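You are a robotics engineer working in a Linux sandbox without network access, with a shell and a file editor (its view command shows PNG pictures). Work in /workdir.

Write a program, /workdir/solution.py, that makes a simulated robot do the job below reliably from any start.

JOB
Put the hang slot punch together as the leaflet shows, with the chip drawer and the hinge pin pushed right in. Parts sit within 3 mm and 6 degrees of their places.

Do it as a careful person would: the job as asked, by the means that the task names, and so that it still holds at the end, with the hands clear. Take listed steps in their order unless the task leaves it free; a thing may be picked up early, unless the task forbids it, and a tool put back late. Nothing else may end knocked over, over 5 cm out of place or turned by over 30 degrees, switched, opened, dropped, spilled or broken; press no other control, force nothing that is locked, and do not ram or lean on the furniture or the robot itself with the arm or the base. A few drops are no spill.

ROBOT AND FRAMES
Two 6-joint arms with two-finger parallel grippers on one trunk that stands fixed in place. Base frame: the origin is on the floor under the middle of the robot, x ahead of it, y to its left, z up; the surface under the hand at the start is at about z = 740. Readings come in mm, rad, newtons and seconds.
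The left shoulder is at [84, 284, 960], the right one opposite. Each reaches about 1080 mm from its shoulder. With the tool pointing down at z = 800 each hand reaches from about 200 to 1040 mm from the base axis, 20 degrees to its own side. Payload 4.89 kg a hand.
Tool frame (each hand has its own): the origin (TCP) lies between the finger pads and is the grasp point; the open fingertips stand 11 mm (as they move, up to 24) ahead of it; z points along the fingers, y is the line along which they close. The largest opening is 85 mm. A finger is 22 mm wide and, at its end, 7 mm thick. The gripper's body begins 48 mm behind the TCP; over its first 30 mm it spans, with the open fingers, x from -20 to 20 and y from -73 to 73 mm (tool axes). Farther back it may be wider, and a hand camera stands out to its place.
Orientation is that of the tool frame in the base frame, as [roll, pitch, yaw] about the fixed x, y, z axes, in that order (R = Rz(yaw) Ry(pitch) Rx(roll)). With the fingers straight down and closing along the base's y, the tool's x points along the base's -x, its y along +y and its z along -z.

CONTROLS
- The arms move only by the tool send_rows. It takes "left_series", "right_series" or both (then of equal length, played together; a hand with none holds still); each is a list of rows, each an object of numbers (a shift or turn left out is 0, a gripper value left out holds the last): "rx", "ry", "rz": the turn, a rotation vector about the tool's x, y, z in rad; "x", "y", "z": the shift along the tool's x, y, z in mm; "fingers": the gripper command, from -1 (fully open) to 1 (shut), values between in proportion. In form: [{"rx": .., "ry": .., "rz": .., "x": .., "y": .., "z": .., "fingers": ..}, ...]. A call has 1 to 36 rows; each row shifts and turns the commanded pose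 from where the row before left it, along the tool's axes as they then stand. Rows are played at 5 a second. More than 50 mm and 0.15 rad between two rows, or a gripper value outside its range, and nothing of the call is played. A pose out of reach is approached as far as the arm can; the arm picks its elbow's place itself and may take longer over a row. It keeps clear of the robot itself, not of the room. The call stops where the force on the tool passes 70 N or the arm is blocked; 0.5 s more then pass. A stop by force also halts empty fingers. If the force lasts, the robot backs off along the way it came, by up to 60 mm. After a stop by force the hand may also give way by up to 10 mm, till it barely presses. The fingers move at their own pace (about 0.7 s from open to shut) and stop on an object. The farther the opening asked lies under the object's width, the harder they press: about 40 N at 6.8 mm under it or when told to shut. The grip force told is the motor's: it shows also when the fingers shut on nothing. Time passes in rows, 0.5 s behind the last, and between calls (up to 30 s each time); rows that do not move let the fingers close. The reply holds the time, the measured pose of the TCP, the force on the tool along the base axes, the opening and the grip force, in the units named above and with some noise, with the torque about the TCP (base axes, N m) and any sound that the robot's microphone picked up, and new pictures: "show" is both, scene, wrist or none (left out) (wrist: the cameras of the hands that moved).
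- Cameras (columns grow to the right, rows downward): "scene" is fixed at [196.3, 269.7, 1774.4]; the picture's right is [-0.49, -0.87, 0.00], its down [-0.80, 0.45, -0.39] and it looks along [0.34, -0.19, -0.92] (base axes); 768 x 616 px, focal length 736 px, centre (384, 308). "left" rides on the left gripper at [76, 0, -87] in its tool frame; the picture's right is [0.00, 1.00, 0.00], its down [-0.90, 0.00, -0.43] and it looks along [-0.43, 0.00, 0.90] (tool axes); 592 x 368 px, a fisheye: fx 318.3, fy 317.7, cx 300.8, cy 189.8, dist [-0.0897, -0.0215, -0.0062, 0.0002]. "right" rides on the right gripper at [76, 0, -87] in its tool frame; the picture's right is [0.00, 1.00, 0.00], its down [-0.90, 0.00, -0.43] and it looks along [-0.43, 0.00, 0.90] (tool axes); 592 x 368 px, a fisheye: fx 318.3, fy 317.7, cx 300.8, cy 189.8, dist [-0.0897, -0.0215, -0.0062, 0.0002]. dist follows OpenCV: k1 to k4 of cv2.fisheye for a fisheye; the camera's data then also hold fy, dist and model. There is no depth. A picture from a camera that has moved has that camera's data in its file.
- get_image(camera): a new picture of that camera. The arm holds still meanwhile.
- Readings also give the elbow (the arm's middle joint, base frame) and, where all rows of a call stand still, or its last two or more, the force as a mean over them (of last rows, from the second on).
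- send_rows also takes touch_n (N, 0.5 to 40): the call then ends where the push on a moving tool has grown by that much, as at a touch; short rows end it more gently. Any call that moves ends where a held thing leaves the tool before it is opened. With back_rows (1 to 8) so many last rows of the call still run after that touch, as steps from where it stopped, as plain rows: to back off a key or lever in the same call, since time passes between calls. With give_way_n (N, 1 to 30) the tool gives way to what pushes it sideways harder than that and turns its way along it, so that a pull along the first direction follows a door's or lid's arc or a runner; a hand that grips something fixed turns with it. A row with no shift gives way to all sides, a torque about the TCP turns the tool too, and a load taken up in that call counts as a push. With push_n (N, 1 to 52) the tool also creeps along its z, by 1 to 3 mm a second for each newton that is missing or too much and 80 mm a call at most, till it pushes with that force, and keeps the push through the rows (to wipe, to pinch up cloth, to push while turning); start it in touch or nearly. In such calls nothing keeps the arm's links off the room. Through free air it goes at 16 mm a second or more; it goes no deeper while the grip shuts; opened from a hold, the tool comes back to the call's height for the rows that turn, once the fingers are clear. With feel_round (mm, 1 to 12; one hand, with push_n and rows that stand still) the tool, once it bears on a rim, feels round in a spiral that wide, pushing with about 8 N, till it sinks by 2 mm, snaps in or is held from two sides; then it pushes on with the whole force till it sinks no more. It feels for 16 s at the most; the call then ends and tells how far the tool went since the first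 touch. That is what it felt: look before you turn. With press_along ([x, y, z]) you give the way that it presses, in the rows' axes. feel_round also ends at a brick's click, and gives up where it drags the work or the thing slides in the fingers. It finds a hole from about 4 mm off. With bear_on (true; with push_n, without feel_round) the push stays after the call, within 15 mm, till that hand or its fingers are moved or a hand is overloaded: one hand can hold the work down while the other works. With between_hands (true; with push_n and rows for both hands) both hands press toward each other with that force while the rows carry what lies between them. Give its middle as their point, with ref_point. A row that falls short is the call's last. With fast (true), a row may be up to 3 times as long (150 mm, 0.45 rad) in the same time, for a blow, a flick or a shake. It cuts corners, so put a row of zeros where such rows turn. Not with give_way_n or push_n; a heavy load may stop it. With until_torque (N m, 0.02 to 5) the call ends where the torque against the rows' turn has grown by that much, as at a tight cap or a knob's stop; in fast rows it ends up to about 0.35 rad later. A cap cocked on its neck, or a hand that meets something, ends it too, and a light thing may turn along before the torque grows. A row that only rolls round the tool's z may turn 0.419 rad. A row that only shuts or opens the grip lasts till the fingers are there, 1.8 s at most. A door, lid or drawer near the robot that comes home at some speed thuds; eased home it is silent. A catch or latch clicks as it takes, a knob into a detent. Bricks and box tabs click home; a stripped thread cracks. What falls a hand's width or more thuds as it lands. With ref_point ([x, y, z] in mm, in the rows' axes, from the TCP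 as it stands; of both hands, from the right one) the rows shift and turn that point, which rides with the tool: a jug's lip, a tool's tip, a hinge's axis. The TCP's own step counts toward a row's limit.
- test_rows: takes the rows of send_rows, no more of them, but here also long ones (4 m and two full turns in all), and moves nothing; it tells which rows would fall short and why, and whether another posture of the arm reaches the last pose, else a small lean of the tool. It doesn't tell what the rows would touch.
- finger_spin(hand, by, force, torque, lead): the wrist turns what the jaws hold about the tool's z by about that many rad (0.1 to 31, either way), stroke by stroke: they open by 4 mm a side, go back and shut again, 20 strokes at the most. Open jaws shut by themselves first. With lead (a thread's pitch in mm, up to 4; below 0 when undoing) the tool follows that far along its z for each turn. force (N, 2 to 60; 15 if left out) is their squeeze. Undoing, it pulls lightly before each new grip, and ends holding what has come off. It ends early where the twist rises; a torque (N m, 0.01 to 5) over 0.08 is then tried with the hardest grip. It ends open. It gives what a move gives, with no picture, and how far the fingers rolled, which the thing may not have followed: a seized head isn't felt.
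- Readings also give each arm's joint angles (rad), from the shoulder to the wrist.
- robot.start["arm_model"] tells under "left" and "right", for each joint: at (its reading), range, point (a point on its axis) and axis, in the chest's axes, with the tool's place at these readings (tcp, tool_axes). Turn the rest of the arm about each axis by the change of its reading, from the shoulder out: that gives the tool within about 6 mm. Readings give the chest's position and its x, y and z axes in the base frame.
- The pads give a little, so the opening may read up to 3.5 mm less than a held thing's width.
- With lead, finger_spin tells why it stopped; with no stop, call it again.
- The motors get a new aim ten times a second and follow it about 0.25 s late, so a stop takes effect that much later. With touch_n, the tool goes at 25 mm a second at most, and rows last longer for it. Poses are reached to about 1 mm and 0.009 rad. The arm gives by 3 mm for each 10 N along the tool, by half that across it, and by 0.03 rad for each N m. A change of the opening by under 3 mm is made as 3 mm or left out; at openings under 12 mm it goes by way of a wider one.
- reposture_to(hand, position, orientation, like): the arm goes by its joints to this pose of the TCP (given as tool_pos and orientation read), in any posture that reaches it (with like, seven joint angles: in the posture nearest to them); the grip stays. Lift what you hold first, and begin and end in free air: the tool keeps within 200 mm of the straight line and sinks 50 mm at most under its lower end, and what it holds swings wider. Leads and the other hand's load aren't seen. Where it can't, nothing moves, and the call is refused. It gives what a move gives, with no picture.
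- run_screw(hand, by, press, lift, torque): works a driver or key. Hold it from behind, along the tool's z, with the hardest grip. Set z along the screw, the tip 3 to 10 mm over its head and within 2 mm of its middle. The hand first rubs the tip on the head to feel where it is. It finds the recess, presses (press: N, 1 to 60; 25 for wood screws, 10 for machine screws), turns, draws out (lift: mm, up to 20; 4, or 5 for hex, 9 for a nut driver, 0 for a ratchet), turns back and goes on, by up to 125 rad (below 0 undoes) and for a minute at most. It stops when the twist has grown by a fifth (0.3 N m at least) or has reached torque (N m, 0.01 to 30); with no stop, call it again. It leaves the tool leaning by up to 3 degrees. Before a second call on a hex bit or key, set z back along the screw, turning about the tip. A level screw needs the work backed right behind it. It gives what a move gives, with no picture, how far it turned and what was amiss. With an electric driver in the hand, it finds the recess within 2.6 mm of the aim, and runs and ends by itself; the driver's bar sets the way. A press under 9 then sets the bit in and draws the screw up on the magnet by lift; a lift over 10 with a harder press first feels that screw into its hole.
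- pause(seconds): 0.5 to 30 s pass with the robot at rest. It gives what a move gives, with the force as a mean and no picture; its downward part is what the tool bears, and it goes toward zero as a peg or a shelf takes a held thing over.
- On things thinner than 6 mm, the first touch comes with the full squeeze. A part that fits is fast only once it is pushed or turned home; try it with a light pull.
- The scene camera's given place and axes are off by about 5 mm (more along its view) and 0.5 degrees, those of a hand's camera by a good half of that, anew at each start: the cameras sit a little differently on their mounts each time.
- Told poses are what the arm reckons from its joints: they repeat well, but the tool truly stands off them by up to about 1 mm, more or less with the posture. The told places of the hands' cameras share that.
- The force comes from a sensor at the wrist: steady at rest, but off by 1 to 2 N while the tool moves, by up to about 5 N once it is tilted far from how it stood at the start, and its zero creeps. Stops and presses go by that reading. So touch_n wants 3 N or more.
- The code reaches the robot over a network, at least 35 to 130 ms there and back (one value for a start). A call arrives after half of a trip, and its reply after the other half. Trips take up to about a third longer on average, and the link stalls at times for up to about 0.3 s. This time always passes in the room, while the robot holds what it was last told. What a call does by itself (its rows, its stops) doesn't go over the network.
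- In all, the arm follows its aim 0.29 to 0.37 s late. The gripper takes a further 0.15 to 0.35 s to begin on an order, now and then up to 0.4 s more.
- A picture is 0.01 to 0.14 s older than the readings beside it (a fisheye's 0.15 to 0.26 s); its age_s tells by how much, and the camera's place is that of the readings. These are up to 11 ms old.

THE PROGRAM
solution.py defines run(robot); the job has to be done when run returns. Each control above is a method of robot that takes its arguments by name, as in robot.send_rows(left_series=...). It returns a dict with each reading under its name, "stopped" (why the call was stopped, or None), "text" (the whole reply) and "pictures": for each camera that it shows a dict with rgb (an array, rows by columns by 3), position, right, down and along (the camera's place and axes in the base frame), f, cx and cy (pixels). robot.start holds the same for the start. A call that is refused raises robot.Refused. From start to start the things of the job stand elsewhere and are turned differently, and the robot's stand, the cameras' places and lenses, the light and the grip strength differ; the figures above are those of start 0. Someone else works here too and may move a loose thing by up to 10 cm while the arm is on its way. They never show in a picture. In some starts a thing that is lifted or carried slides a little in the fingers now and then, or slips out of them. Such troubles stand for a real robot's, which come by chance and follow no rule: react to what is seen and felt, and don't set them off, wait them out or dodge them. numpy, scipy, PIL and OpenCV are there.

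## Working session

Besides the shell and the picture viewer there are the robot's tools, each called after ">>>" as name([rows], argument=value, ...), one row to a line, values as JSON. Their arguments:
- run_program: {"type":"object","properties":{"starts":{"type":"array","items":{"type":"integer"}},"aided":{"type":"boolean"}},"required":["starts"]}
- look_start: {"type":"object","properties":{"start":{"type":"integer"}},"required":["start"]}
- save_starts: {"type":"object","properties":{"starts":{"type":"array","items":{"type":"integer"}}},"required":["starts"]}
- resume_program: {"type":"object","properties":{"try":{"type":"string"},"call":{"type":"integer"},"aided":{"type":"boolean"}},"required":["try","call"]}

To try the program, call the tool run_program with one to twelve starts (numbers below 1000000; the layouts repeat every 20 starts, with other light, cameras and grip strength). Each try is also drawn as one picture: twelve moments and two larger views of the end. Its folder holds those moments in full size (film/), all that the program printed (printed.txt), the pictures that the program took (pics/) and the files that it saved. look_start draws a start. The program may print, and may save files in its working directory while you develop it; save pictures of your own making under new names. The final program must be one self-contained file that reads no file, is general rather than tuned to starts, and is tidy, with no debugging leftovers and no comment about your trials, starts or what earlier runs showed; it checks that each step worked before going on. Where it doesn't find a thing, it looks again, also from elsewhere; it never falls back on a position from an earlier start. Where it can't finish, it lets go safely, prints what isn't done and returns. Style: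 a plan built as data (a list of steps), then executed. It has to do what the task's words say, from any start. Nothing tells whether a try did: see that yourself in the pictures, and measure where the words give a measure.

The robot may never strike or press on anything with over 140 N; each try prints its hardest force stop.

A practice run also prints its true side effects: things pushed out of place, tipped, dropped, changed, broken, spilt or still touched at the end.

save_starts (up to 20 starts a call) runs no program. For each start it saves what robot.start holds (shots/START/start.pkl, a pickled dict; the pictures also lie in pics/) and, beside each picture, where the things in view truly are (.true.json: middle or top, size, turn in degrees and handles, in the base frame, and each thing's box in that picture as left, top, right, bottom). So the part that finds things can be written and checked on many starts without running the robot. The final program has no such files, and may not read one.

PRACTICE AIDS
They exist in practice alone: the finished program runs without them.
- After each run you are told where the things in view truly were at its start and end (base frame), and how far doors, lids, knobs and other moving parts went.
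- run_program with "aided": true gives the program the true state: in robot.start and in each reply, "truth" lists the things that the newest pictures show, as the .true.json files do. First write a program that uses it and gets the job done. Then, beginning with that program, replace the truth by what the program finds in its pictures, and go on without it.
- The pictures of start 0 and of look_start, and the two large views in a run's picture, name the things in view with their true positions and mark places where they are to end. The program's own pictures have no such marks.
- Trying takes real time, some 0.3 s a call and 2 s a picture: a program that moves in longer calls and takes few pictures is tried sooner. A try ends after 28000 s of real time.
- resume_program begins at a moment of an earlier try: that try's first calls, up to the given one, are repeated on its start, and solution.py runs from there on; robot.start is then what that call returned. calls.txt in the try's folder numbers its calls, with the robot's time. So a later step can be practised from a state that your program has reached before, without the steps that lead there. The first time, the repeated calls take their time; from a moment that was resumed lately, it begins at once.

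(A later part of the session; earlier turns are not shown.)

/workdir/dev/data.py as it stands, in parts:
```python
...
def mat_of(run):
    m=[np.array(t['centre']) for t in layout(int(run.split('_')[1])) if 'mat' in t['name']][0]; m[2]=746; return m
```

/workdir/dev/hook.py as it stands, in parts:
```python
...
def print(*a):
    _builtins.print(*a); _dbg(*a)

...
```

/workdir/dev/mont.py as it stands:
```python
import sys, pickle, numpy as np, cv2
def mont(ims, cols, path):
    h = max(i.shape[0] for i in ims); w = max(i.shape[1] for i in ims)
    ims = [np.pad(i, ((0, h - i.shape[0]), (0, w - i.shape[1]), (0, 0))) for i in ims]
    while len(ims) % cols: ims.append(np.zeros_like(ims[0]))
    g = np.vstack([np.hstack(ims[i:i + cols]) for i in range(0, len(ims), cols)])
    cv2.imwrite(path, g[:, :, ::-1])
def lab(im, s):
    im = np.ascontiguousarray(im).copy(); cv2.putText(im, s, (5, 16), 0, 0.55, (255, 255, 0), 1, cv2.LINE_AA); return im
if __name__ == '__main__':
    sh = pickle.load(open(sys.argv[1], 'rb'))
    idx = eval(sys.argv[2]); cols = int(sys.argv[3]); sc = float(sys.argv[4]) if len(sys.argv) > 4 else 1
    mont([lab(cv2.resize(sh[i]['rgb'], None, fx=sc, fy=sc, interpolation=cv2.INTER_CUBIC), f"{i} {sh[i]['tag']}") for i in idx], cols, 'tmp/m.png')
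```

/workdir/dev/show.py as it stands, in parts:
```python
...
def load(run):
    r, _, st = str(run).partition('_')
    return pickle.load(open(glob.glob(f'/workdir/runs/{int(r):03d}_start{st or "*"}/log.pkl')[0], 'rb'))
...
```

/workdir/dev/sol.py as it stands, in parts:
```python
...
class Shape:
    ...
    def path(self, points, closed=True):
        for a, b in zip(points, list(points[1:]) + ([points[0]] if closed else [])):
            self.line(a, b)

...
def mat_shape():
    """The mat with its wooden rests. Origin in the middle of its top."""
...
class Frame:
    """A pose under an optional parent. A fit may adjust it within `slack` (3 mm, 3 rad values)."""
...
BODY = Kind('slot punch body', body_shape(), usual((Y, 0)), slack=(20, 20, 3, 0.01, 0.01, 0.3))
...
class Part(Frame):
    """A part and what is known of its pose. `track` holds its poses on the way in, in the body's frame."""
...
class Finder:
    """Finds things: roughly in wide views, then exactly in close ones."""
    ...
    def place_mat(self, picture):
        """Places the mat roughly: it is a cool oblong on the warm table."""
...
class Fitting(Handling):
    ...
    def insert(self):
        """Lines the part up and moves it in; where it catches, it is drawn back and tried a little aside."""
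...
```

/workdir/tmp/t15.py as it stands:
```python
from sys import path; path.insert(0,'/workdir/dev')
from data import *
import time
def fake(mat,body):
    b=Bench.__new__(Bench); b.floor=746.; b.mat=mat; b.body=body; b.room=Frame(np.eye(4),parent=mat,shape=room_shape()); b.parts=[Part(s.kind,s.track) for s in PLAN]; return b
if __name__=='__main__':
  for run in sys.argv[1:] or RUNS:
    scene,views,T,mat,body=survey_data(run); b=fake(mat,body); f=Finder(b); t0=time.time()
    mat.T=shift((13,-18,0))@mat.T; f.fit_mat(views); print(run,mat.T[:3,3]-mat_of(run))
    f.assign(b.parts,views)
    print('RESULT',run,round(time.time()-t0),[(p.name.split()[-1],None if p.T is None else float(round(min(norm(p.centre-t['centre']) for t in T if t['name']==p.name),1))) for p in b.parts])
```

>>> run_program(starts=[20,23,31,36,25,27], aided=true)

```text
start 20: the program ran to its end; ended at 665 s after 311 calls; force stops 0; side effects: none; picture: runs/010_start20/film.png
truly, at the start (base frame, mm): chip drawer middle [408.0, -100.0, 754.0], turned 89.0 degrees; die plate middle [444.0, 254.0, 756.0], turned -90.0 degrees; guide block middle [558.0, 254.0, 757.0], turned -90.0 degrees; return spring middle [511.0, 394.0, 754.0], turned 81.0 degrees; return spring middle [643.0, 236.0, 754.0], turned -48.0 degrees; punch head middle [551.0, 519.0, 748.0], turned 13.0 degrees; slot punch lever middle [652.0, -14.0, 753.0], turned 109.0 degrees; hinge pin middle [408.0, -216.0, 751.0], turned -80.0 degrees; slot punch body middle [574.0, 84.0, 781.0], turned -90.0 degrees; grey work mat middle [532.0, 84.0, 755.0], turned -90.0 degrees; punch leaflet middle [857.0, 70.0, 873.0], turned -92.0 degrees
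truly, at the end (base frame, mm): chip drawer middle [555.0, 89.0, 756.0], turned -88.0 degrees; die plate middle [565.0, 102.0, 768.0], turned -88.0 degrees; guide block middle [569.0, 102.0, 775.0], turned -88.0 degrees; punch head middle [574.0, 102.0, 791.0], turned -88.0 degrees; slot punch lever middle [574.0, 103.0, 808.0], turned -88.0 degrees; hinge pin middle [620.0, 97.0, 806.0], turned -89.0 degrees
last look: the chip drawer does not sit in its place
chip drawer: the chip drawer has moved
The punch is put together.
cpu 47 pictures 90

start 23: the program ran to its end; ended at 1328 s after 602 calls; force stops 0; side effects: none; picture: runs/010_start23/film.png
truly, at the start (base frame, mm): chip drawer middle [481.0, -210.0, 754.0], turned -21.0 degrees; die plate middle [444.0, 154.0, 756.0], turned -90.0 degrees; guide block middle [558.0, 154.0, 757.0], turned -90.0 degrees; return spring middle [482.0, 369.0, 754.0], turned -132.0 degrees; return spring middle [369.0, 50.0, 754.0], turned -98.0 degrees; punch head middle [619.0, 79.0, 754.0], turned -19.0 degrees; slot punch lever middle [650.0, -131.0, 753.0], turned -39.0 degrees; hinge pin middle [549.0, -321.0, 751.0], turned -9.0 degrees; punch leaflet middle [847.0, 45.0, 873.0], turned -87.0 degrees; slot punch body middle [574.0, -16.0, 781.0], turned -90.0 degrees; grey work mat middle [532.0, -16.0, 755.0], turned -90.0 degrees
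truly, at the end (base frame, mm): chip drawer middle [526.0, -132.0, 767.0], turned -106.0 degrees; die plate middle [540.0, -121.0, 776.0], turned -106.0 degrees; guide block middle [544.0, -121.0, 783.0], turned -106.0 degrees; punch head middle [550.0, -119.0, 798.0], turned -106.0 degrees; slot punch lever middle [551.0, -115.0, 815.0], turned -106.0 degrees; hinge pin middle [593.0, -135.0, 814.0], turned -106.0 degrees; slot punch body middle [550.0, -121.0, 789.0], turned -106.0 degrees
die plate: the left arm was stopped: stopped in row 7 (left hand): the held thing left the tool; the commanded pose is now the measured one
die plate: the fingers missed the die plate
hinge pin: the hinge pin does not sit in its place
hinge pin: the right arm was stopped: stopped in row 3 (right hand): the force on the tool changed by as much as was asked; the commanded pose now lies on the row's line, as far along as the tool got
hinge pin: the right arm falls short
hinge pin: the right arm falls short
hinge pin: the right arm falls short
hinge pin: the right arm falls short
hinge pin: the hinge pin is not to be seen
Not done: hinge pin
cpu 175 pictures 208

start 31: the program ran to its end; ended at 231 s after 105 calls; force stops 0; side effects: none; picture: runs/010_start31/film.png
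truly, at the start (base frame, mm): chip drawer middle [411.0, -112.0, 754.0], turned 4.0 degrees; die plate middle [444.0, 154.0, 756.0], turned -90.0 degrees; guide block middle [558.0, 154.0, 757.0], turned -90.0 degrees; return spring middle [441.0, 55.0, 754.0], turned 132.0 degrees; return spring middle [532.0, 397.0, 745.0], turned 0.0 degrees; punch head middle [604.0, 280.0, 754.0], turned -104.0 degrees; slot punch lever middle [652.0, 119.0, 753.0], turned 36.0 degrees; hinge pin middle [468.0, -176.0, 751.0], turned 30.0 degrees; slot punch body middle [574.0, -16.0, 781.0], turned -90.0 degrees; grey work mat middle [532.0, -16.0, 755.0], turned -90.0 degrees; punch leaflet middle [832.0, -39.0, 873.0], turned -91.0 degrees
truly, at the end (base frame, mm): chip drawer middle [411.0, -112.0, 754.0], turned 4.0 degrees; die plate middle [444.0, 154.0, 756.0], turned -90.0 degrees; guide block middle [558.0, 154.0, 757.0], turned -90.0 degrees; return spring middle [441.0, 55.0, 754.0], turned 132.0 degrees; return spring middle [532.0, 397.0, 745.0], turned 0.0 degrees; punch head middle [604.0, 280.0, 754.0], turned -104.0 degrees; slot punch lever middle [652.0, 119.0, 753.0], turned 36.0 degrees; hinge pin middle [468.0, -176.0, 751.0], turned 30.0 degrees; grey work mat middle [532.0, -16.0, 755.0], turned -90.0 degrees; slot punch body middle [574.0, -16.0, 781.0], turned -90.0 degrees
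looking round: the left camera cannot get a view
looking round: the left camera cannot get a view
looking round: the left camera cannot get a view
Not done: chip drawer, die plate, guide block, return spring, return spring, punch head, slot punch lever, hinge pin
cpu 9 pictures 51

start 36: the program ran to its end; ended at 1068 s after 474 calls; force stops 0; side effects: none; picture: runs/010_start36/film.png
truly, at the start (base frame, mm): chip drawer middle [493.0, -232.0, 754.0], turned -88.0 degrees; die plate middle [444.0, 154.0, 756.0], turned -90.0 degrees; guide block middle [558.0, 154.0, 757.0], turned -90.0 degrees; return spring middle [418.0, 210.0, 754.0], turned -1.0 degrees; return spring middle [660.0, 251.0, 754.0], turned 7.0 degrees; punch head middle [500.0, 401.0, 751.0], turned -142.0 degrees; slot punch lever middle [527.0, -128.0, 753.0], turned -112.0 degrees; hinge pin middle [452.0, -392.0, 751.0], turned -21.0 degrees; slot punch body middle [574.0, -16.0, 781.0], turned -90.0 degrees; grey work mat middle [532.0, -16.0, 755.0], turned -90.0 degrees; punch leaflet middle [860.0, 47.0, 873.0], turned -97.0 degrees
truly, at the end (base frame, mm): chip drawer middle [556.0, -10.0, 756.0], turned -88.0 degrees; die plate middle [565.0, 3.0, 768.0], turned -88.0 degrees; guide block middle [570.0, 3.0, 775.0], turned -88.0 degrees; punch head middle [574.0, 3.0, 791.0], turned -89.0 degrees; slot punch lever middle [574.0, 3.0, 808.0], turned -88.0 degrees; hinge pin middle [620.0, -3.0, 806.0], turned -89.0 degrees
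chip drawer: the fingers missed the return spring
return spring: the fingers cannot get at the return spring
return spring: the left arm was stopped: stopped in row 9 (left hand): the held thing left the tool; the commanded pose is now the measured one
last look: the chip drawer does not sit in its place
The punch is put together.
cpu 126 pictures 151

start 25: the program ran to its end; ended at 78 s after 32 calls; force stops 0; side effects: none; picture: runs/010_start25/film.png
truly, at the start (base frame, mm): chip drawer middle [496.0, -114.0, 754.0], turned -116.0 degrees; die plate middle [494.0, 254.0, 756.0], turned -90.0 degrees; guide block middle [608.0, 254.0, 757.0], turned -90.0 degrees; return spring middle [418.0, 107.0, 754.0], turned -39.0 degrees; return spring middle [683.0, 382.0, 754.0], turned -68.0 degrees; punch head middle [589.0, 492.0, 753.0], turned -66.0 degrees; slot punch lever middle [634.0, -120.0, 761.0], turned 179.0 degrees; hinge pin middle [585.0, -268.0, 751.0], turned 126.0 degrees; slot punch body middle [624.0, 84.0, 781.0], turned -90.0 degrees; grey work mat middle [582.0, 84.0, 755.0], turned -90.0 degrees
truly, at the end (base frame, mm): chip drawer middle [496.0, -114.0, 754.0], turned -116.0 degrees; die plate middle [494.0, 254.0, 756.0], turned -90.0 degrees; guide block middle [608.0, 254.0, 757.0], turned -90.0 degrees; return spring middle [418.0, 107.0, 754.0], turned -39.0 degrees; return spring middle [683.0, 382.0, 754.0], turned -68.0 degrees; punch head middle [589.0, 492.0, 753.0], turned -66.0 degrees; slot punch lever middle [634.0, -120.0, 761.0], turned 179.0 degrees; hinge pin middle [585.0, -268.0, 751.0], turned 126.0 degrees
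looking round: the body is not to be seen
looking round: the body is not to be seen
looking round: the body is not to be seen
Not done: chip drawer, die plate, guide block, return spring, return spring, punch head, slot punch lever, hinge pin
cpu 6 pictures 18

start 27: the program ran to its end; ended at 988 s after 441 calls; force stops 0; side effects: none; picture: runs/010_start27/film.png
truly, at the start (base frame, mm): chip drawer middle [532.0, -275.0, 754.0], turned -60.0 degrees; die plate middle [444.0, 204.0, 756.0], turned -90.0 degrees; guide block middle [558.0, 204.0, 757.0], turned -90.0 degrees; return spring middle [671.0, 118.0, 754.0], turned 32.0 degrees; return spring middle [533.0, 323.0, 754.0], turned -61.0 degrees; punch head middle [356.0, 35.0, 752.0], turned 105.0 degrees; slot punch lever middle [444.0, -125.0, 753.0], turned 147.0 degrees; hinge pin middle [473.0, -364.0, 749.0], turned -89.0 degrees; punch leaflet middle [858.0, 119.0, 873.0], turned -98.0 degrees; slot punch body middle [574.0, 34.0, 781.0], turned -90.0 degrees
truly, at the end (base frame, mm): chip drawer middle [555.0, 27.0, 756.0], turned -88.0 degrees; die plate middle [564.0, 39.0, 768.0], turned -87.0 degrees; guide block middle [569.0, 39.0, 775.0], turned -87.0 degrees; punch head middle [573.0, 39.0, 791.0], turned -88.0 degrees; slot punch lever middle [573.0, 39.0, 808.0], turned -87.0 degrees; hinge pin middle [620.0, 19.0, 806.0], turned -88.0 degrees
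slot punch lever: the right arm was stopped: stopped in row 8 (right hand): the held thing left the tool; the commanded pose is now the measured one
last look: the chip drawer does not sit in its place
chip drawer: the fingers met something by the chip drawer
chip drawer: the right arm falls short
chip drawer: the chip drawer does not sit in its place
Not done: chip drawer
cpu 65 pictures 126
```

```bash
cd /workdir; grep -v '^\[[0-9]*\]     ' runs/010_start20/debug.txt | cut -c1-220
```

```text
[0] == looking round
[5] body [584.  86. 746.] [548.161  86.156 744.133  -0.033   0.014   1.568] 0.21
[8] body [584.  86. 746.] [574.444  81.537 744.826  -0.003  -0.007   0.003] 0.75
[17] mount left [ 2.2909 -0.1792  6.3746 -0.0015  0.0032 -0.0013] body [573.416  83.282 746.105  -0.001  -0.001  -0.001] [0.77 0.83 0.79 0.75]
[26] mount right [ 0.377   1.8157 -1.1529  0.0002  0.0037  0.0001] body [574.526  84.106 745.833   0.003  -0.002   0.003] [0.77 0.9  0.77 0.79]
[39] mat [532.036  83.245 745.488   0.      0.      0.003] [0.85 0.82 0.82 0.41 0.52 0.72]
[39] == chip drawer
[39]    lane slot punch lever 11.0
[44] found chip drawer [408.7 -99.8 754.4] [ 0.003 -0.003  1.   ] 179 [0.83 0.9 ] 0.85
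[44]    neighbour hinge pin [ 412.5 -215.2  750.6] [ 409.4 -216.5  750.9] 0.68
[44]    grasp cost 4.1
[46] pick right [409.6 -59.1 772.2] [-0.1  0.   0. ] 89 (0, -81, 9) 35.8 moved [ 0.2 -0.5 -0.1] [0.83 0.9  0.9 ]
[51] grip 21.9 21.9 [0.  0.  0.1] [0.231 0.    0.016 0.    0.004 0.   ]
[56]   measure [0.84 0.78] slip [-0.999  0.639  0.283 -0.001 -0.003  0.001] body [0.74 0.74] [574.48   84.241 746.278   0.      0.001   0.002]
[58]   off [-2.199  4.635 -3.064  0.003 -0.     0.002] left [ 0.303  0.372  0.074 -0.003  0.    -0.002]
[60]   measure [0.85 0.77] slip [ 0.435  0.648 -0.452 -0.002  0.001 -0.001] body [0.75 0.75] [574.559  84.261 745.901  -0.001  -0.      0.005]
[63]   off [-0.667 -0.8   -0.965  0.001  0.     0.004] left [-0.732  0.507 -0.036 -0.001 -0.    -0.004]
[66]   gap 70.8 force [-0.6 -0.3 -0.4] [-0.3  0.2  0.1] free
[67]   gap 63.0 force [1.1 0.2 0.3] [-0.3  0.3  0. ] free
[68]   gap 8.5 force [ 0.3 -0.5 -0.1] [-0.3  0.   0. ] free
[74]   push 11.1 [-0.9 -3.2  1.1] [ 0.2  2.8 -0.2] [555.  151.3 780.6] stopped in row 31 (right hand): the force on the tool changed by as much as was asked; the commanded pose now lies on the row's line, as far along as
[81]   inspect chip drawer [0.76 0.3  0.24 0.12 0.17 0.1 ] [ 0.168  0.037 -0.857  0.005 -0.002  0.002] [0.75 0.72] [575.25   95.429 746.008   0.      0.     -0.037]
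[81] == die plate
[86] found die plate [443.4 253.2 756. ] [ 0.004 -0.005  1.   ] 0 [0.69 0.67] 0.67
[86]    grasp cost 0.0
[88] pick left [443.6 253.5 771.6] [-0. -0.  0.] 0 (-13, 0, 2) 71 moved [ 0.3  0.2 -0.4] [0.69 0.68 0.79]
[92] grip 56.7 21.8 [-0.3  0.2 -0.3] [-0.224 -0.     0.024  0.    -0.001 -0.   ]
[97]   measure [0.73 0.79] slip [-0.883 -0.033  0.203 -0.015 -0.002  0.004] body [0.82 0.73] [573.569  93.781 746.116   0.     -0.001  -0.014]
[99]   off [-2.048 -2.075 -8.034 -0.014  0.006  0.028] left [-0.014 -0.212 -0.376 -0.     0.005 -0.002]
[102]   measure [0.65 0.76] slip [ 0.316  0.465 -0.792 -0.003  0.007 -0.003] body [0.77 0.76] [573.451  93.853 746.121   0.001  -0.001  -0.014]
[103]   off [ 0.215 -0.244 -0.322 -0.002 -0.012 -0.   ] left [-0.092  0.356  0.12  -0.003  0.005  0.   ]
[104]   gap 32.6 force [ 1.   0.4 -1.2] [-1.7 -0.7  0.4] free
[105]   gap 2.5 force [ 0.3  0.6 -0.3] [-2.  -0.5  0.2] STOP
[110]   inspect die plate [0.8  0.43 0.17 0.21 0.22 0.13] [ 0.009 -0.124 -0.835 -0.013 -0.003  0.001] [0.77 0.73] [572.847  93.481 746.026  -0.     -0.     -0.027]
[110] == guide block
[115] found guide block [557.1 253.3 757.4] [-0.005 -0.001  1.   ] 0 [0.76 0.7 ] 0.72
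[115]    grasp cost 0.0
[117] pick left [557.5 253.4 773.2] [-0.    0.01  0.  ] 0 (-9, 0, 5) 71 moved [ 0.3  0.1 -0.1] [0.76 0.7  0.91]
[123] grip 56.7 21.6 [-0.3  0.1  0. ] [ 0.253  0.     0.573  0.    -0.001  0.   ]
[128]   measure [0.82 0.61] slip [-0.397 -0.031  0.51   0.006 -0.012 -0.003] body [0.82 0.75] [573.119  93.429 746.507   0.001  -0.002  -0.01 ]
[131]   off [ 0.489  0.3   -7.461 -0.001  0.012  0.013] left [ 0.809  0.108 -0.33   0.006 -0.003 -0.003]
[132]   gap 28.9 force [-0.7  0.2 -1.3] [-1.  -1.3  1.2] free
[133]   gap -0.4 force [-0.6  0.3  0.2] [-0.9 -0.7  0.9] STOP
[137]   inspect guide block [0.77 0.51 0.2  0.16 0.11 0.18] [ 0.1   -0.016 -0.013  0.005 -0.015 -0.001] [0.74 0.7 ] [572.088  93.464 746.052   0.      0.     -0.023]
[137] == return spring
[142] found return spring [510.7 393.3 753.6] [0. 0. 1.] 4 [0.7 0.7] 0.7
[142]    grasp cost 0.0
[144] pick left [510.7 393.6 774.5] [ 0. -0.  0.] 9 (0, 0, 9) 25.6 moved [-0.   0.3  0. ] [0.69 0.7  0.68]
[149] grip 10.8 22.3 [-0.1 -0.2  0. ] [-0.248 -0.    -0.148  0.    -0.    -0.   ]
[154]   measure [0.69 0.7  0.68] slip [0. 0. 0. 0. 0. 0.] body [0.77 0.73] [573.185  93.466 746.106   0.001  -0.002  -0.011]
[157]   off [ 2.246  0.318 -7.968 -0.011  0.002  0.011] left [-0.226  0.542 -0.446  0.011 -0.001 -0.003]
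[158]   gap 19.2 force [-0.2  0.3 -0.3] [-0.8 -0.9  0.8] free
[159]   gap -1.1 force [-0.3 -0.1  0.8] [-1.4 -0.9  0.6] free
[164]   inspect return spring [0.58 0.37 0.32 0.27 0.26 0.18] [ 0.093  0.049  0.461  0.016 -0.025 -0.001] [0.7  0.71] [573.637  93.076 746.001   0.      0.     -0.019]
[164] == return spring
[169] found return spring [642.6 235.5 753.6] [0. 0. 1.] 9 [0.73 0.61] 0.64
[169]    grasp cost 0.0
[171] pick left [642.9 235.3 774.5] [ 0. -0.  0.] -7 (0, 0, 9) 25.6 moved [ 0.3 -0.2  0.1] [0.74 0.61 0.65]
[177] grip 11.6 22.2 [-0.4  0.7 -0.3] [ 0.181  0.     0.373  0.     0.004 -0.   ]
[182]   measure [0.74 0.61 0.65] slip [0. 0. 0. 0. 0. 0.] body [0.75 0.74] [573.324  93.327 746.177   0.001  -0.002  -0.012]
[185]   off [ 1.177 -0.118 -8.34  -0.01   0.001  0.006] left [-0.    -0.047  0.737  0.01  -0.001 -0.006]
[186]   gap 18.6 force [ 0.2  0.1 -0.6] [-0.8 -0.7  0.7] free
[187]   gap -1.4 force [-0.5  0.4  2.3] [-0.5 -0.5  0.9] free
[192]   inspect return spring [0.51 0.35 0.3  0.2  0.19 0.1 ] [ 0.208 -0.028 -0.234 -0.017 -0.026 -0.003] [0.77 0.7 ] [573.294  92.798 746.024   0.     -0.     -0.015]
[192] == punch head
[198] found punch head [551.6 517.8 747.2] [-0.537 -0.006  0.844] 103 [0.74 0.67] 0.68
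[198]    grasp cost 23.8
[200] pick left [550.5 521.2 770.8] [-0.04 -0.02  0.  ] 103 (-7, 0, 4) 71 moved [-0.2  0.2  0.1] [0.74 0.66 0.62]
[206] grip 56.7 22.1 [-0.4  0.3 -0.8] [ 0.278  0.     0.259  0.    -0.002  0.   ]
[211]   measure [0.64 0.76] slip [ 0.926 -0.068 -0.511 -0.006  0.009  0.004] body [0.85 0.71] [573.32   93.662 745.687   0.001  -0.001  -0.013]
[213]   off [ 0.276  0.63  -9.022 -0.008 -0.007 -0.   ] left [ 0.534 -0.079  0.644  0.001 -0.003  0.003]
[214]   gap 4.2 force [ 1.4  1.1 -3.8] [-0.7 -0.2  0.6] free
[215]   gap 0.1 force [0.1 1.  1. ] [-1.  -0.5  0.8] free
[220]   inspect punch head [0.74 0.19 0.19] [-0.024 -0.076 -0.588  0.001 -0.015  0.001] [0.73 0.71] [574.625  93.785 745.996   0.      0.      0.008]
[220] == slot punch lever
[225] found slot punch lever [652.6 -14.3 753.2] [ 0.14  -0.008  0.99 ] -161 [0.9  0.69] 0.74
[225]    grasp cost 48.9
[227] pick right [646.7 -16.1 772.3] [ 0.03 -0.06  0.  ] 19 (-40, 0, 8) 70 moved [-0.4  0.3 -0.1] [0.9  0.63 0.79]
[231] grip 55.9 21.8 [-0.7 -0.4  1. ] [-0.141 -0.    -0.19   0.     0.001 -0.   ]
[236]   measure [0.84 0.76] slip [ 1.618  0.451  0.334  0.011 -0.005 -0.004] body [0.81 0.59] [574.269  94.19  745.594   0.      0.002  -0.009]
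[238]   off [-2.739 -0.499 -8.152 -0.016 -0.006 -0.014] left [ 0.33  -0.186 -0.18   0.005  0.004 -0.004]
[241]   measure [0.83 0.75] slip [ 0.054 -0.081 -0.304  0.002  0.001 -0.   ] body [0.81 0.64] [574.48   94.111 745.836   0.      0.001  -0.012]
[243]   off [-0.29  -0.125  0.106 -0.006 -0.003  0.002] left [ 0.194 -0.276  0.194  0.006  0.003 -0.002]
[244]   gap 16.1 force [ 0.8 -0.2 -0.7] [-0.3  0.3 -1.3] free
[245]   gap -0.9 force [-0.4 -0.6  3. ] [-0.4  0.2 -1.2] free
[250]   inspect slot punch lever [0.79 0.2  0.27 0.18 0.16 0.1 ] [ 0.031  0.198 -1.282  0.001 -0.006 -0.009] [0.82 0.71] [572.771  92.883 746.017  -0.     -0.      0.007]
[250] == hinge pin
[256] found hinge pin [ 409.9 -215.5  751.4] [-0.291 -0.041  0.956] 9 [0.82 0.65] 0.69
[256]    grasp cost 15.4
[259] pick right [ 418.4 -256.8  772. ] [0.06 0.05 0.  ] -80 (0, -10, 0) 21.6 moved [ 0.8  0.2 -0.2] [0.82 0.64 0.67]
[264] grip 14.0 21.8 [-0.2  0.1  0.8] [-0.173  0.    -0.045 -0.     0.005 -0.   ]
[269]   measure [0.55 0.56] slip [ 0.595  1.039 -0.894  0.002 -0.009 -0.016] body [0.66 0.74] [574.219  94.13  745.769   0.001  -0.001  -0.008]
[272]   off [-2.823  5.248 -4.339  0.012 -0.001 -0.027] left [-0.5   -1.16   0.147 -0.     0.002 -0.004]
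[274]   measure [0.59 0.5 ] slip [-0.465  0.371  1.121  0.     0.022 -0.001] body [0.75 0.72] [574.222  94.847 745.679   0.001  -0.002  -0.004]
[276]   off [ 0.51   2.402  0.706 -0.021 -0.003  0.007] left [-0.339 -1.244  0.064 -0.003 -0.002 -0.007]
[279]   gap 78.6 force [ 0.6 -0.6  0.7] [-0.6  0.5 -1.6] free
[280]   gap 71.2 force [-1.1 -0.6  0.6] [-0.6  0.5 -1.7] free
[281]   gap 7.7 force [-1.9 -1.8  0. ] [-0.6  0.4 -1.4] free
[288]   push 10.0 [-0.3 -2.1  0.8] [-1.1  2.1 -2.1] [620.3 160.5 826. ] stopped in row 31 (right hand): the force on the tool changed by as much as was asked; the commanded pose now lies on the row's line, as far along a
[295]   inspect hinge pin [0.76 0.42 0.28 0.2  0.18 0.1 ] [ 0.275  0.413 -1.205 -0.031  0.001 -0.018] [0.73 0.66] [575.164 104.731 745.995   0.      0.      0.006]
[295] == last look
[299]   inspect chip drawer [0.76 0.28 0.2  0.1  0.12 0.09] [ 0.192 -0.044 -4.43  -0.058 -0.025 -0.002] [0.79 0.7 ] [574.635 101.899 746.01    0.     -0.      0.058]
[299] last look: the chip drawer does not sit in its place
[299] == chip drawer
[304] found chip drawer [556.5  90.6 769.6] [ 0.066 -0.024 -0.998] -179 [0.49 0.63] 0.52
[304]    grasp cost inf
[304]    grasp cost 243.2
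[306] pick right [558.4  37.3 780.5] [0.92 0.07 0.  ] -91 (0, -81, 9) 35.8 moved [ 0.2 -0.1 -0.1] [0.52 0.64 0.28]
[306] chip drawer: the chip drawer has moved
[306] == chip drawer
[310] found chip drawer [555.7  89.3 756.1] [0.003 0.013 1.   ] 1 [0.85 0.79] 0.8
[310] == clearing the left hand
[310] == clearing the right hand
[311] The punch is put together.
[311] cpu 47 pictures 90
```

```bash
cd /workdir && grep -v '^\[[0-9]*\]     ' runs/010_start25/debug.txt | cut -c1-220; grep -v '^\[[0-9]*\]     ' runs/010_start31/debug.txt | cut -c1-220 | head -20
```

```text
[0] == looking round
[5] body [596.  30. 746.] [622.605  83.106 739.442   0.001  -0.008   0.006] 0.29
[8] body [596.  30. 746.] [602.542  74.435 745.931   0.009  -0.005  -1.573] 0.27
[11] body [596.  30. 746.] [621.937  84.314 740.143   0.001   0.002   0.003] 0.4
[11] looking round: the body is not to be seen
[11] == looking round
[15] body [596.  30. 746.] [622.219  83.138 739.981  -0.004   0.005   0.004] 0.35
[18] body [596.  30. 746.] [602.743  73.684 747.292  -0.001  -0.021  -1.582] 0.26
[21] body [596.  30. 746.] [622.051  84.532 740.002  -0.001   0.001   0.002] 0.39
[21] looking round: the body is not to be seen
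[21] == looking round
[25] body [596.  30. 746.] [622.252  83.126 739.557   0.      0.004   0.007] 0.34
[28] body [596.  30. 746.] [602.688  73.335 747.714  -0.005  -0.019  -1.583] 0.28
[31] body [596.  30. 746.] [621.88   84.445 739.554   0.     -0.002   0.003] 0.36
[31] looking round: the body is not to be seen
[31] == clearing the left hand
[32] == clearing the right hand
[32] Not done: chip drawer, die plate, guide block, return spring, return spring, punch head, slot punch lever, hinge pin
[32] cpu 6 pictures 18
[0] == looking round
[6] body [576. -14. 746.] [575.518 -16.88  748.105   0.005   0.006  -0.002] 0.84
[14] mount left [ 1.5041 -2.2252  1.5021 -0.0019 -0.0025 -0.0021] body [574.142 -16.199 745.932   0.     -0.001  -0.001] [0.77 0.84 0.78 0.76]
[23] mount right [ 0.2595 -0.4748 -3.2676 -0.0049  0.0021  0.0027] body [573.803 -14.377 745.874   0.001  -0.001  -0.002] [0.71 0.86 0.75 0.75]
[34] looking round: the left camera cannot get a view
[34] == looking round
[40] body [580. -18. 746.] [574.315 -16.281 746.195   0.001  -0.002  -0.001] 0.78
[48] mount left [ 1.2183 -2.4263  1.2953 -0.0027 -0.0017 -0.0028] body [574.136 -16.391 746.01    0.     -0.001   0.   ] [0.74 0.84 0.8  0.75]
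[57] mount right [ 0.2904 -0.5565 -3.1936 -0.0055  0.0019  0.003 ] body [573.756 -14.43  745.904   0.001  -0.001  -0.002] [0.72 0.84 0.75 0.75]
[69] looking round: the left camera cannot get a view
[69] == looking round
[75] body [580. -18. 746.] [574.115 -16.32  746.289   0.001  -0.003  -0.   ] 0.79
[83] mount left [ 1.5682 -2.3778  1.3316 -0.0021 -0.0031 -0.0014] body [574.078 -16.282 745.894  -0.     -0.002  -0.002] [0.76 0.84 0.8  0.75]
[92] mount right [ 0.4804 -0.6152 -3.0522 -0.0052  0.0017  0.0011] body [573.735 -14.26  745.87    0.     -0.001  -0.   ] [0.73 0.81 0.74 0.73]
[103] looking round: the left camera cannot get a view
[103] == clearing the left hand
[105] == clearing the right hand
[105] Not done: chip drawer, die plate, guide block, return spring, return spring, punch head, slot punch lever, hinge pin
[105] cpu 9 pictures 51
```

```bash
cd /workdir && cat > tmp/t30.py <<'E'
from sys import path, argv; path.insert(0,'/workdir/dev')
from data import *
from t15 import fake
ims=[]
for run in ('10_25','10_31','10_20','10_23','10_27','10_36'):
    L=load(run); b=fake(Frame(None,shape=mat_shape()),Part(BODY)); f=Finder(b)
    for i in (0,1,2):
        d=L['views'][i]; p=dict(d['picture']); p['rgb']=cv2.imdecode(p['rgb'],1)
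        if p.get('dist') is None:
            f.place_mat(p); print(run,i,b.mat.T[:3,3]-mat_of(run))
            if run in ('10_25','10_31') and i<2: ims.append(lab(p['rgb'],f'{run} {i}'))
mont(ims,2,'/workdir/tmp/m.png')
E
python3 tmp/t30.py
```

```text
10_25 0 [-10.  -2.   0.]
10_25 1 [-10.  -2.   0.]
10_25 2 [-10.  -2.   0.]
10_31 0 [ -4. -10.   0.]
10_31 1 [   0. -118.    0.]
10_31 2 [   0. -118.    0.]
10_20 0 [ 0. -2.  0.]
10_20 1 [ 0. -2.  0.]
10_20 2 [ 0. -2.  0.]
10_23 0 [4. 2. 0.]
10_23 1 [4. 2. 0.]
10_23 2 [4. 2. 0.]
10_27 0 [8. 8. 0.]
10_27 1 [8. 8. 0.]
10_27 2 [8. 8. 0.]
10_36 0 [-4. 10.  0.]
10_36 1 [-4.  6.  0.]
10_36 2 [-4.  6.  0.]
```

View /workdir/tmp/m.png

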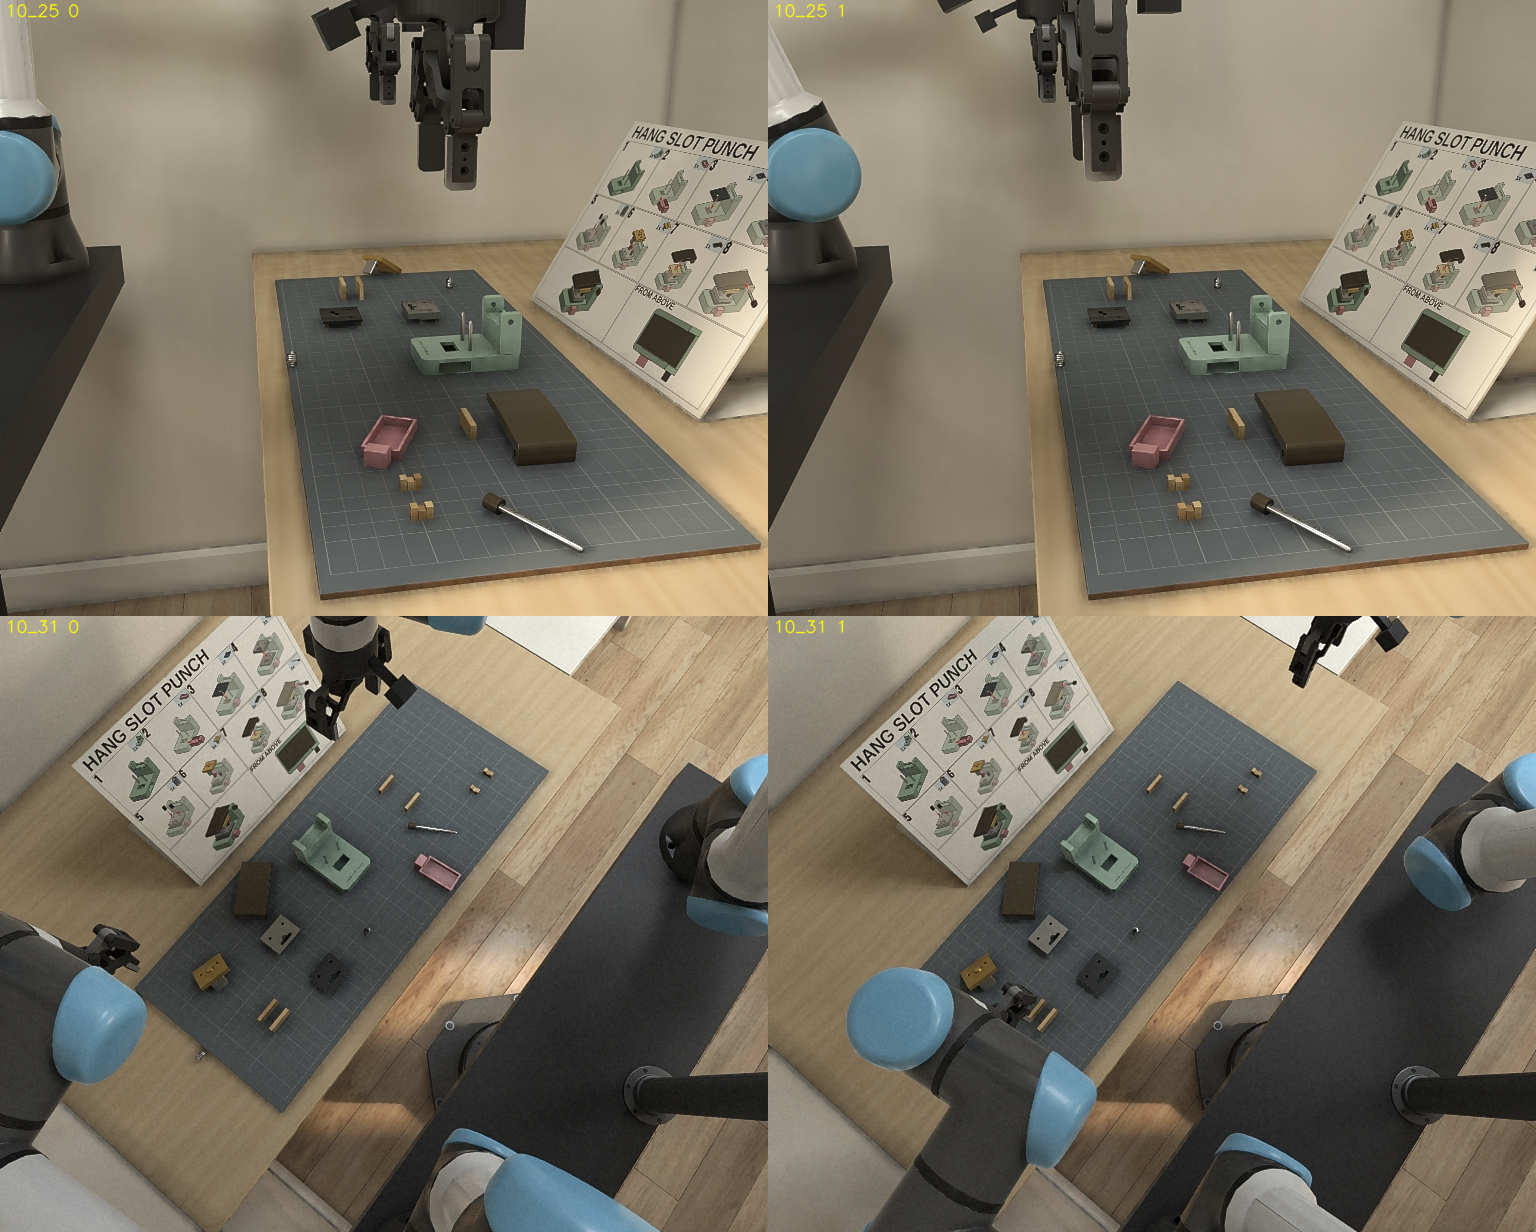

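```bash
cd /workdir && python3 dev/show.py 10_20 | head -5 | cut -c1-300; python3 dev/show.py 10_20 v2,v3,0,1,2,3 3 w
```

```text
f0 [3] ['body'] call 5 0.70 0.42 0.17 0.17 0.23 0.16 0.27 
f7 [4] ['body'] call 8 0.75 0.22 0.20 0.17 0.23 0.31 0.75 0.36 0.75 
f16 [5] ['body'] call 11 0.77 
f17 [6] ['body'] call 13 0.83 
```

View /workdir/tmp/m.png

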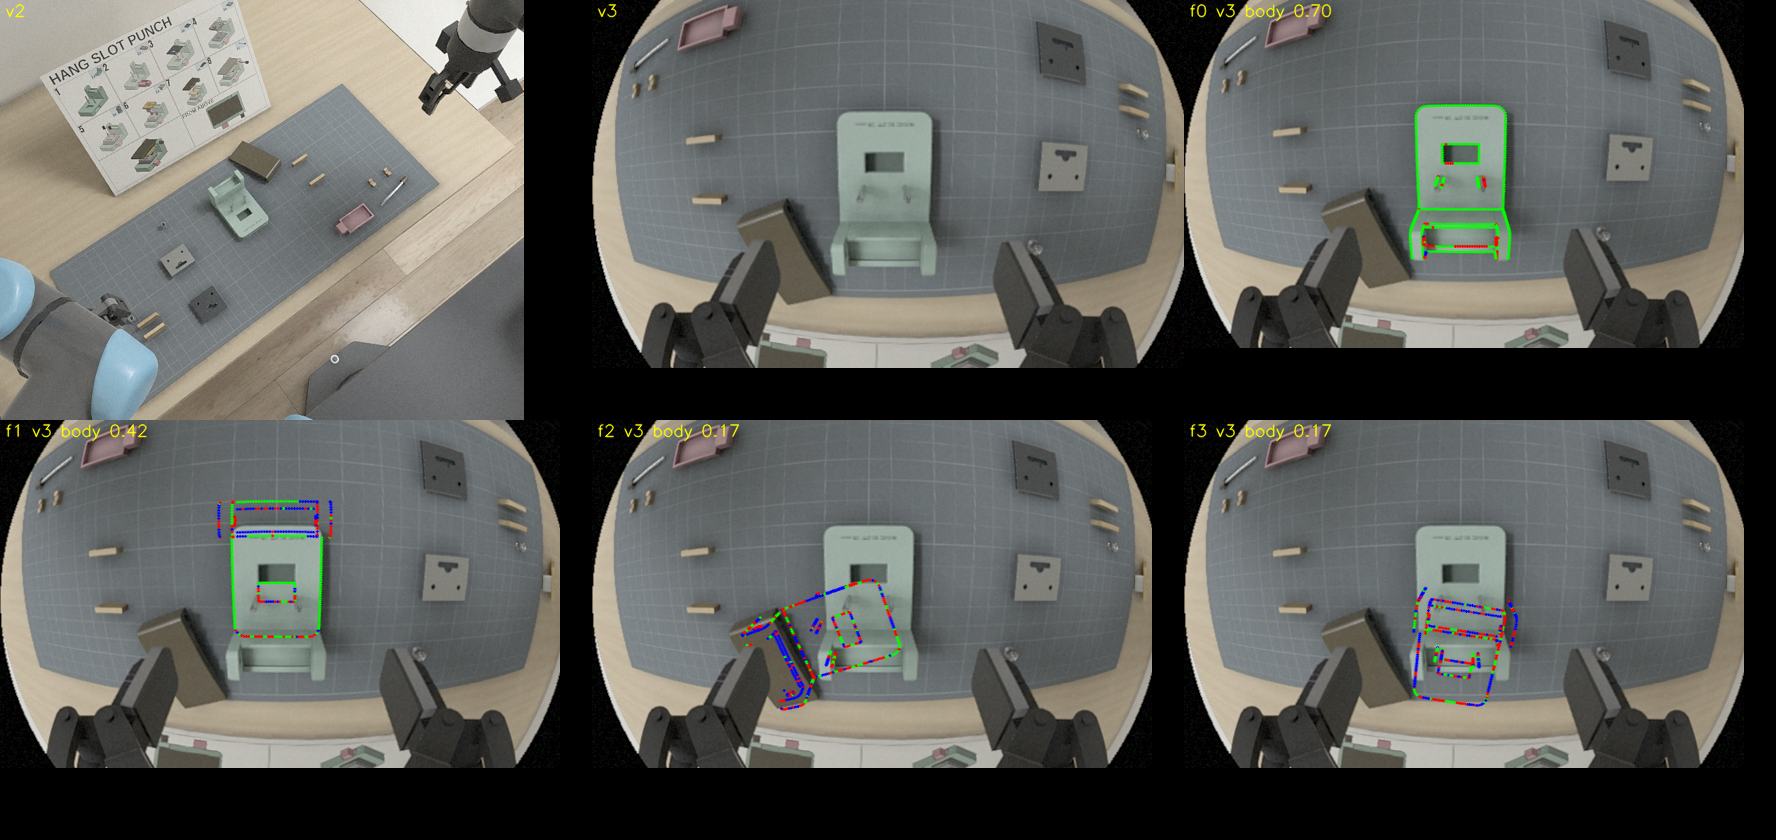

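```bash
cd /workdir && grep -v '^\[[0-9]*\]     ' runs/010_start23/debug.txt | cut -c1-200 | sed -n '1,60p' | grep -v 'grasp cost'
```

```text
[0] == looking round
[5] body [584. -10. 746.] [573.406 -18.232 755.262  -0.001  -0.001   0.002] 0.25
[8] body [584. -10. 746.] [570.62  -16.775 744.15    0.004  -0.007   0.001] 0.7
[17] mount left [ 1.1951 -2.2136  7.6803 -0.0001  0.0024  0.0015] body [573.796 -16.357 746.404   0.     -0.001  -0.   ] [0.78 0.84 0.78 0.75]
[26] mount right [-3.5309  2.2967 -1.7926 -0.0021 -0.0004 -0.0012] body [574.727 -17.333 745.778   0.001  -0.003  -0.   ] [0.77 0.84 0.79 0.75]
[39] mat [531.88  -17.709 745.622   0.001  -0.      0.001] [0.83 0.77 0.81 0.41 0.55 0.74]
[39] == chip drawer
[39]    lane punch head 11.0
[39]    lane slot punch lever 12.0
[44] found chip drawer [ 481.8 -211.7  754.1] [ 0.006 -0.     1.   ] 69 [0.82 0.91] 0.84
[46] pick right [ 496.6 -217.4  771.9] [0.12 0.29 0.  ] -21 (0, -55, 6) 51 moved [0.2 0.  0.2] [0.82 0.91 0.81]
[52] grip 36.8 25.7 [ 0.8 -0.7  0.4] [ 0.722 -0.    -0.156  0.     0.002  0.   ]
[57]   measure [0.83 0.75] slip [-0.29   0.298 -1.379  0.005 -0.012  0.004] body [0.73 0.74] [574.486 -17.477 746.002  -0.001   0.001   0.003]
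[58]   off [-0.115  5.195 -4.555  0.012  0.     0.007] left [-0.223 -0.982  0.294 -0.002 -0.     0.002]
[60]   measure [0.84 0.83] slip [ 0.085 -0.128  0.514  0.001 -0.     0.001] body [0.78 0.75] [574.418 -17.446 745.835  -0.001   0.      0.003]
[61]   off [ 0.276  0.766  0.024  0.002 -0.001 -0.001] left [-0.276 -0.916 -0.137 -0.004  0.001  0.001]
[64]   gap 71.1 force [0.  0.1 0.7] [ 1.7  1.8 -0.1] free
[65]   gap 62.6 force [0.1 0.3 0.4] [ 1.7  1.4 -0.2] free
[66]   gap 31.1 force [0.2 0.5 0.7] [ 1.9  1.4 -0.1] free
[73]   push 10.6 [ -0.8 -33.    3.7] [ 1.2 26.3  0.9] [555.7  48.8 780.4] None
[80]   inspect chip drawer [0.78 0.27 0.21 0.09 0.15 0.06] [ 0.062 -0.038 -1.923  0.001  0.006  0.003] [0.74 0.7 ] [573.879 -16.282 746.017   0.      0.      0.022]
[80] == die plate
[85] found die plate [444.  153.8 755.9] [ 0.005 -0.002  1.   ] 0 [0.66 0.66] 0.66
[87] pick left [443.9 153.9 771.6] [-0.   -0.01  0.  ] 0 (-13, 0, 2) 71 moved [-0.1  0.1 -0.3] [0.67 0.66 0.79]
[93] grip 56.8 25.9 [ 0.2  0.1 -0.2] [-0.054 -0.    -0.464 -0.    -0.002 -0.   ]
[94]    !! stopped in row 7 (left hand): the held thing left the tool; the commanded pose is now the measured one
[94] die plate: the left arm was stopped: stopped in row 7 (left hand): the held thing left the tool; the commanded pose is now the measured one
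[96] == die plate
[100]    likely [([475.0, 116.0, 750.0], 0.7), ([479.0, 264.0, 773.0], 0.42), ([617.0, 11.0, 748.0], 0.17)]
[104] found die plate [474.6 115.4 752.6] [0.001 0.173 0.985] -3 [0.7  0.84] 0.73
[104]    neighbour guide block [557.2 154.  757.9] [558.1 153.7 757.2] 0.78
[106] pick left [474.5 112.1 771.9] [ 0.17 -0.01  0.  ] -3 (-13, 0, 2) 71 moved [0.  0.1 0. ] [0.7  0.84 0.81]
[110] grip 0.0 20.1 [-4.6 -1.6 16. ] [ 0.01  -0.     0.232  0.    -0.004 -0.   ]
[110] die plate: the fingers missed the die plate
[112] == die plate
[116] found die plate [475.5 110.4 752.4] [0.003 0.156 0.988] -3 [0.77 0.76] 0.77
[116]    neighbour guide block [558.1 153.7 757.2] [558.6 153.6 756.7] 0.79
[118] pick left [475.4 107.9 768.7] [ 0.16 -0.01  0.  ] 87 (-13, 0, 2) 68 moved [ 0.1  0.1 -0.1] [0.77 0.76 0.82]
[124] grip 54.0 25.9 [-0.5 -0.1  3.2] [-0.283 -0.     0.198  0.    -0.    -0.   ]
[129]   measure [0.72 0.71] slip [-0.398  0.214 -0.008 -0.005  0.008 -0.01 ] body [0.73 0.66] [573.769 -16.391 746.092   0.001  -0.001   0.017]
[131]   off [ 0.671  0.255 -7.551  0.005 -0.013 -0.011] left [-0.211 -0.409  0.172  0.003  0.005 -0.007]
[132]   gap 33.2 force [ 0.6  0.6 -0.8] [0.2 1.  1.6] free
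[133]   gap 1.7 force [0.4 0.1 0.7] [-0.1  1.2  1.5] STOP
[138]   inspect die plate [0.78 0.5  0.32 0.23 0.16 0.17] [ 0.007 -0.029 -0.202 -0.007  0.002 -0.003] [0.73 0.64] [577.731 -13.208 746.03   -0.      0.      0.007]
[138] == guide block
[143] found guide block [557.4 153.7 757.5] [-0.002 -0.002  1.   ] 0 [0.75 0.72] 0.73
[143]    neighbour punch head [618.5  78.6 754.4] [619.   78.  753.7] 0.77
[145] pick left [558.1 153.7 773.5] [-0.  0.  0.] 0 (-9, 0, 5) 71 moved [ 0.6 -0.   0.1] [0.73 0.72 0.85]
[150] grip 56.8 25.6 [-0.3 -0.4  2.6] [ 0.142  0.     0.402 -0.    -0.008 -0.   ]
[155]   measure [0.8  0.61] slip [ 0.04   0.02   0.676  0.    -0.002 -0.002] body [0.81 0.65] [576.944 -16.217 746.022   0.      0.      0.004]
[157]   off [-0.609 -2.986 -6.525 -0.001  0.     0.004] left [-0.39  -0.131 -0.571  0.001 -0.    -0.005]
[159]   measure [0.83 0.54] slip [ 0.012 -0.113 -0.097  0.001  0.001 -0.   ] body [0.78 0.66] [576.95  -16.19  746.197   0.001  -0.001   0.005]
[160]   off [ 0.32   0.237  0.659  0.001 -0.002  0.005] left [-0.322 -0.236 -0.658 -0.001  0.002 -0.005]
[161]   gap 29.5 force [ 0.6  0.3 -1.7] [0.1 1.2 1.4] free
[162]   gap -0.1 force [-0.3  0.7  3.4] [0.2 1.3 1.4] free
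```

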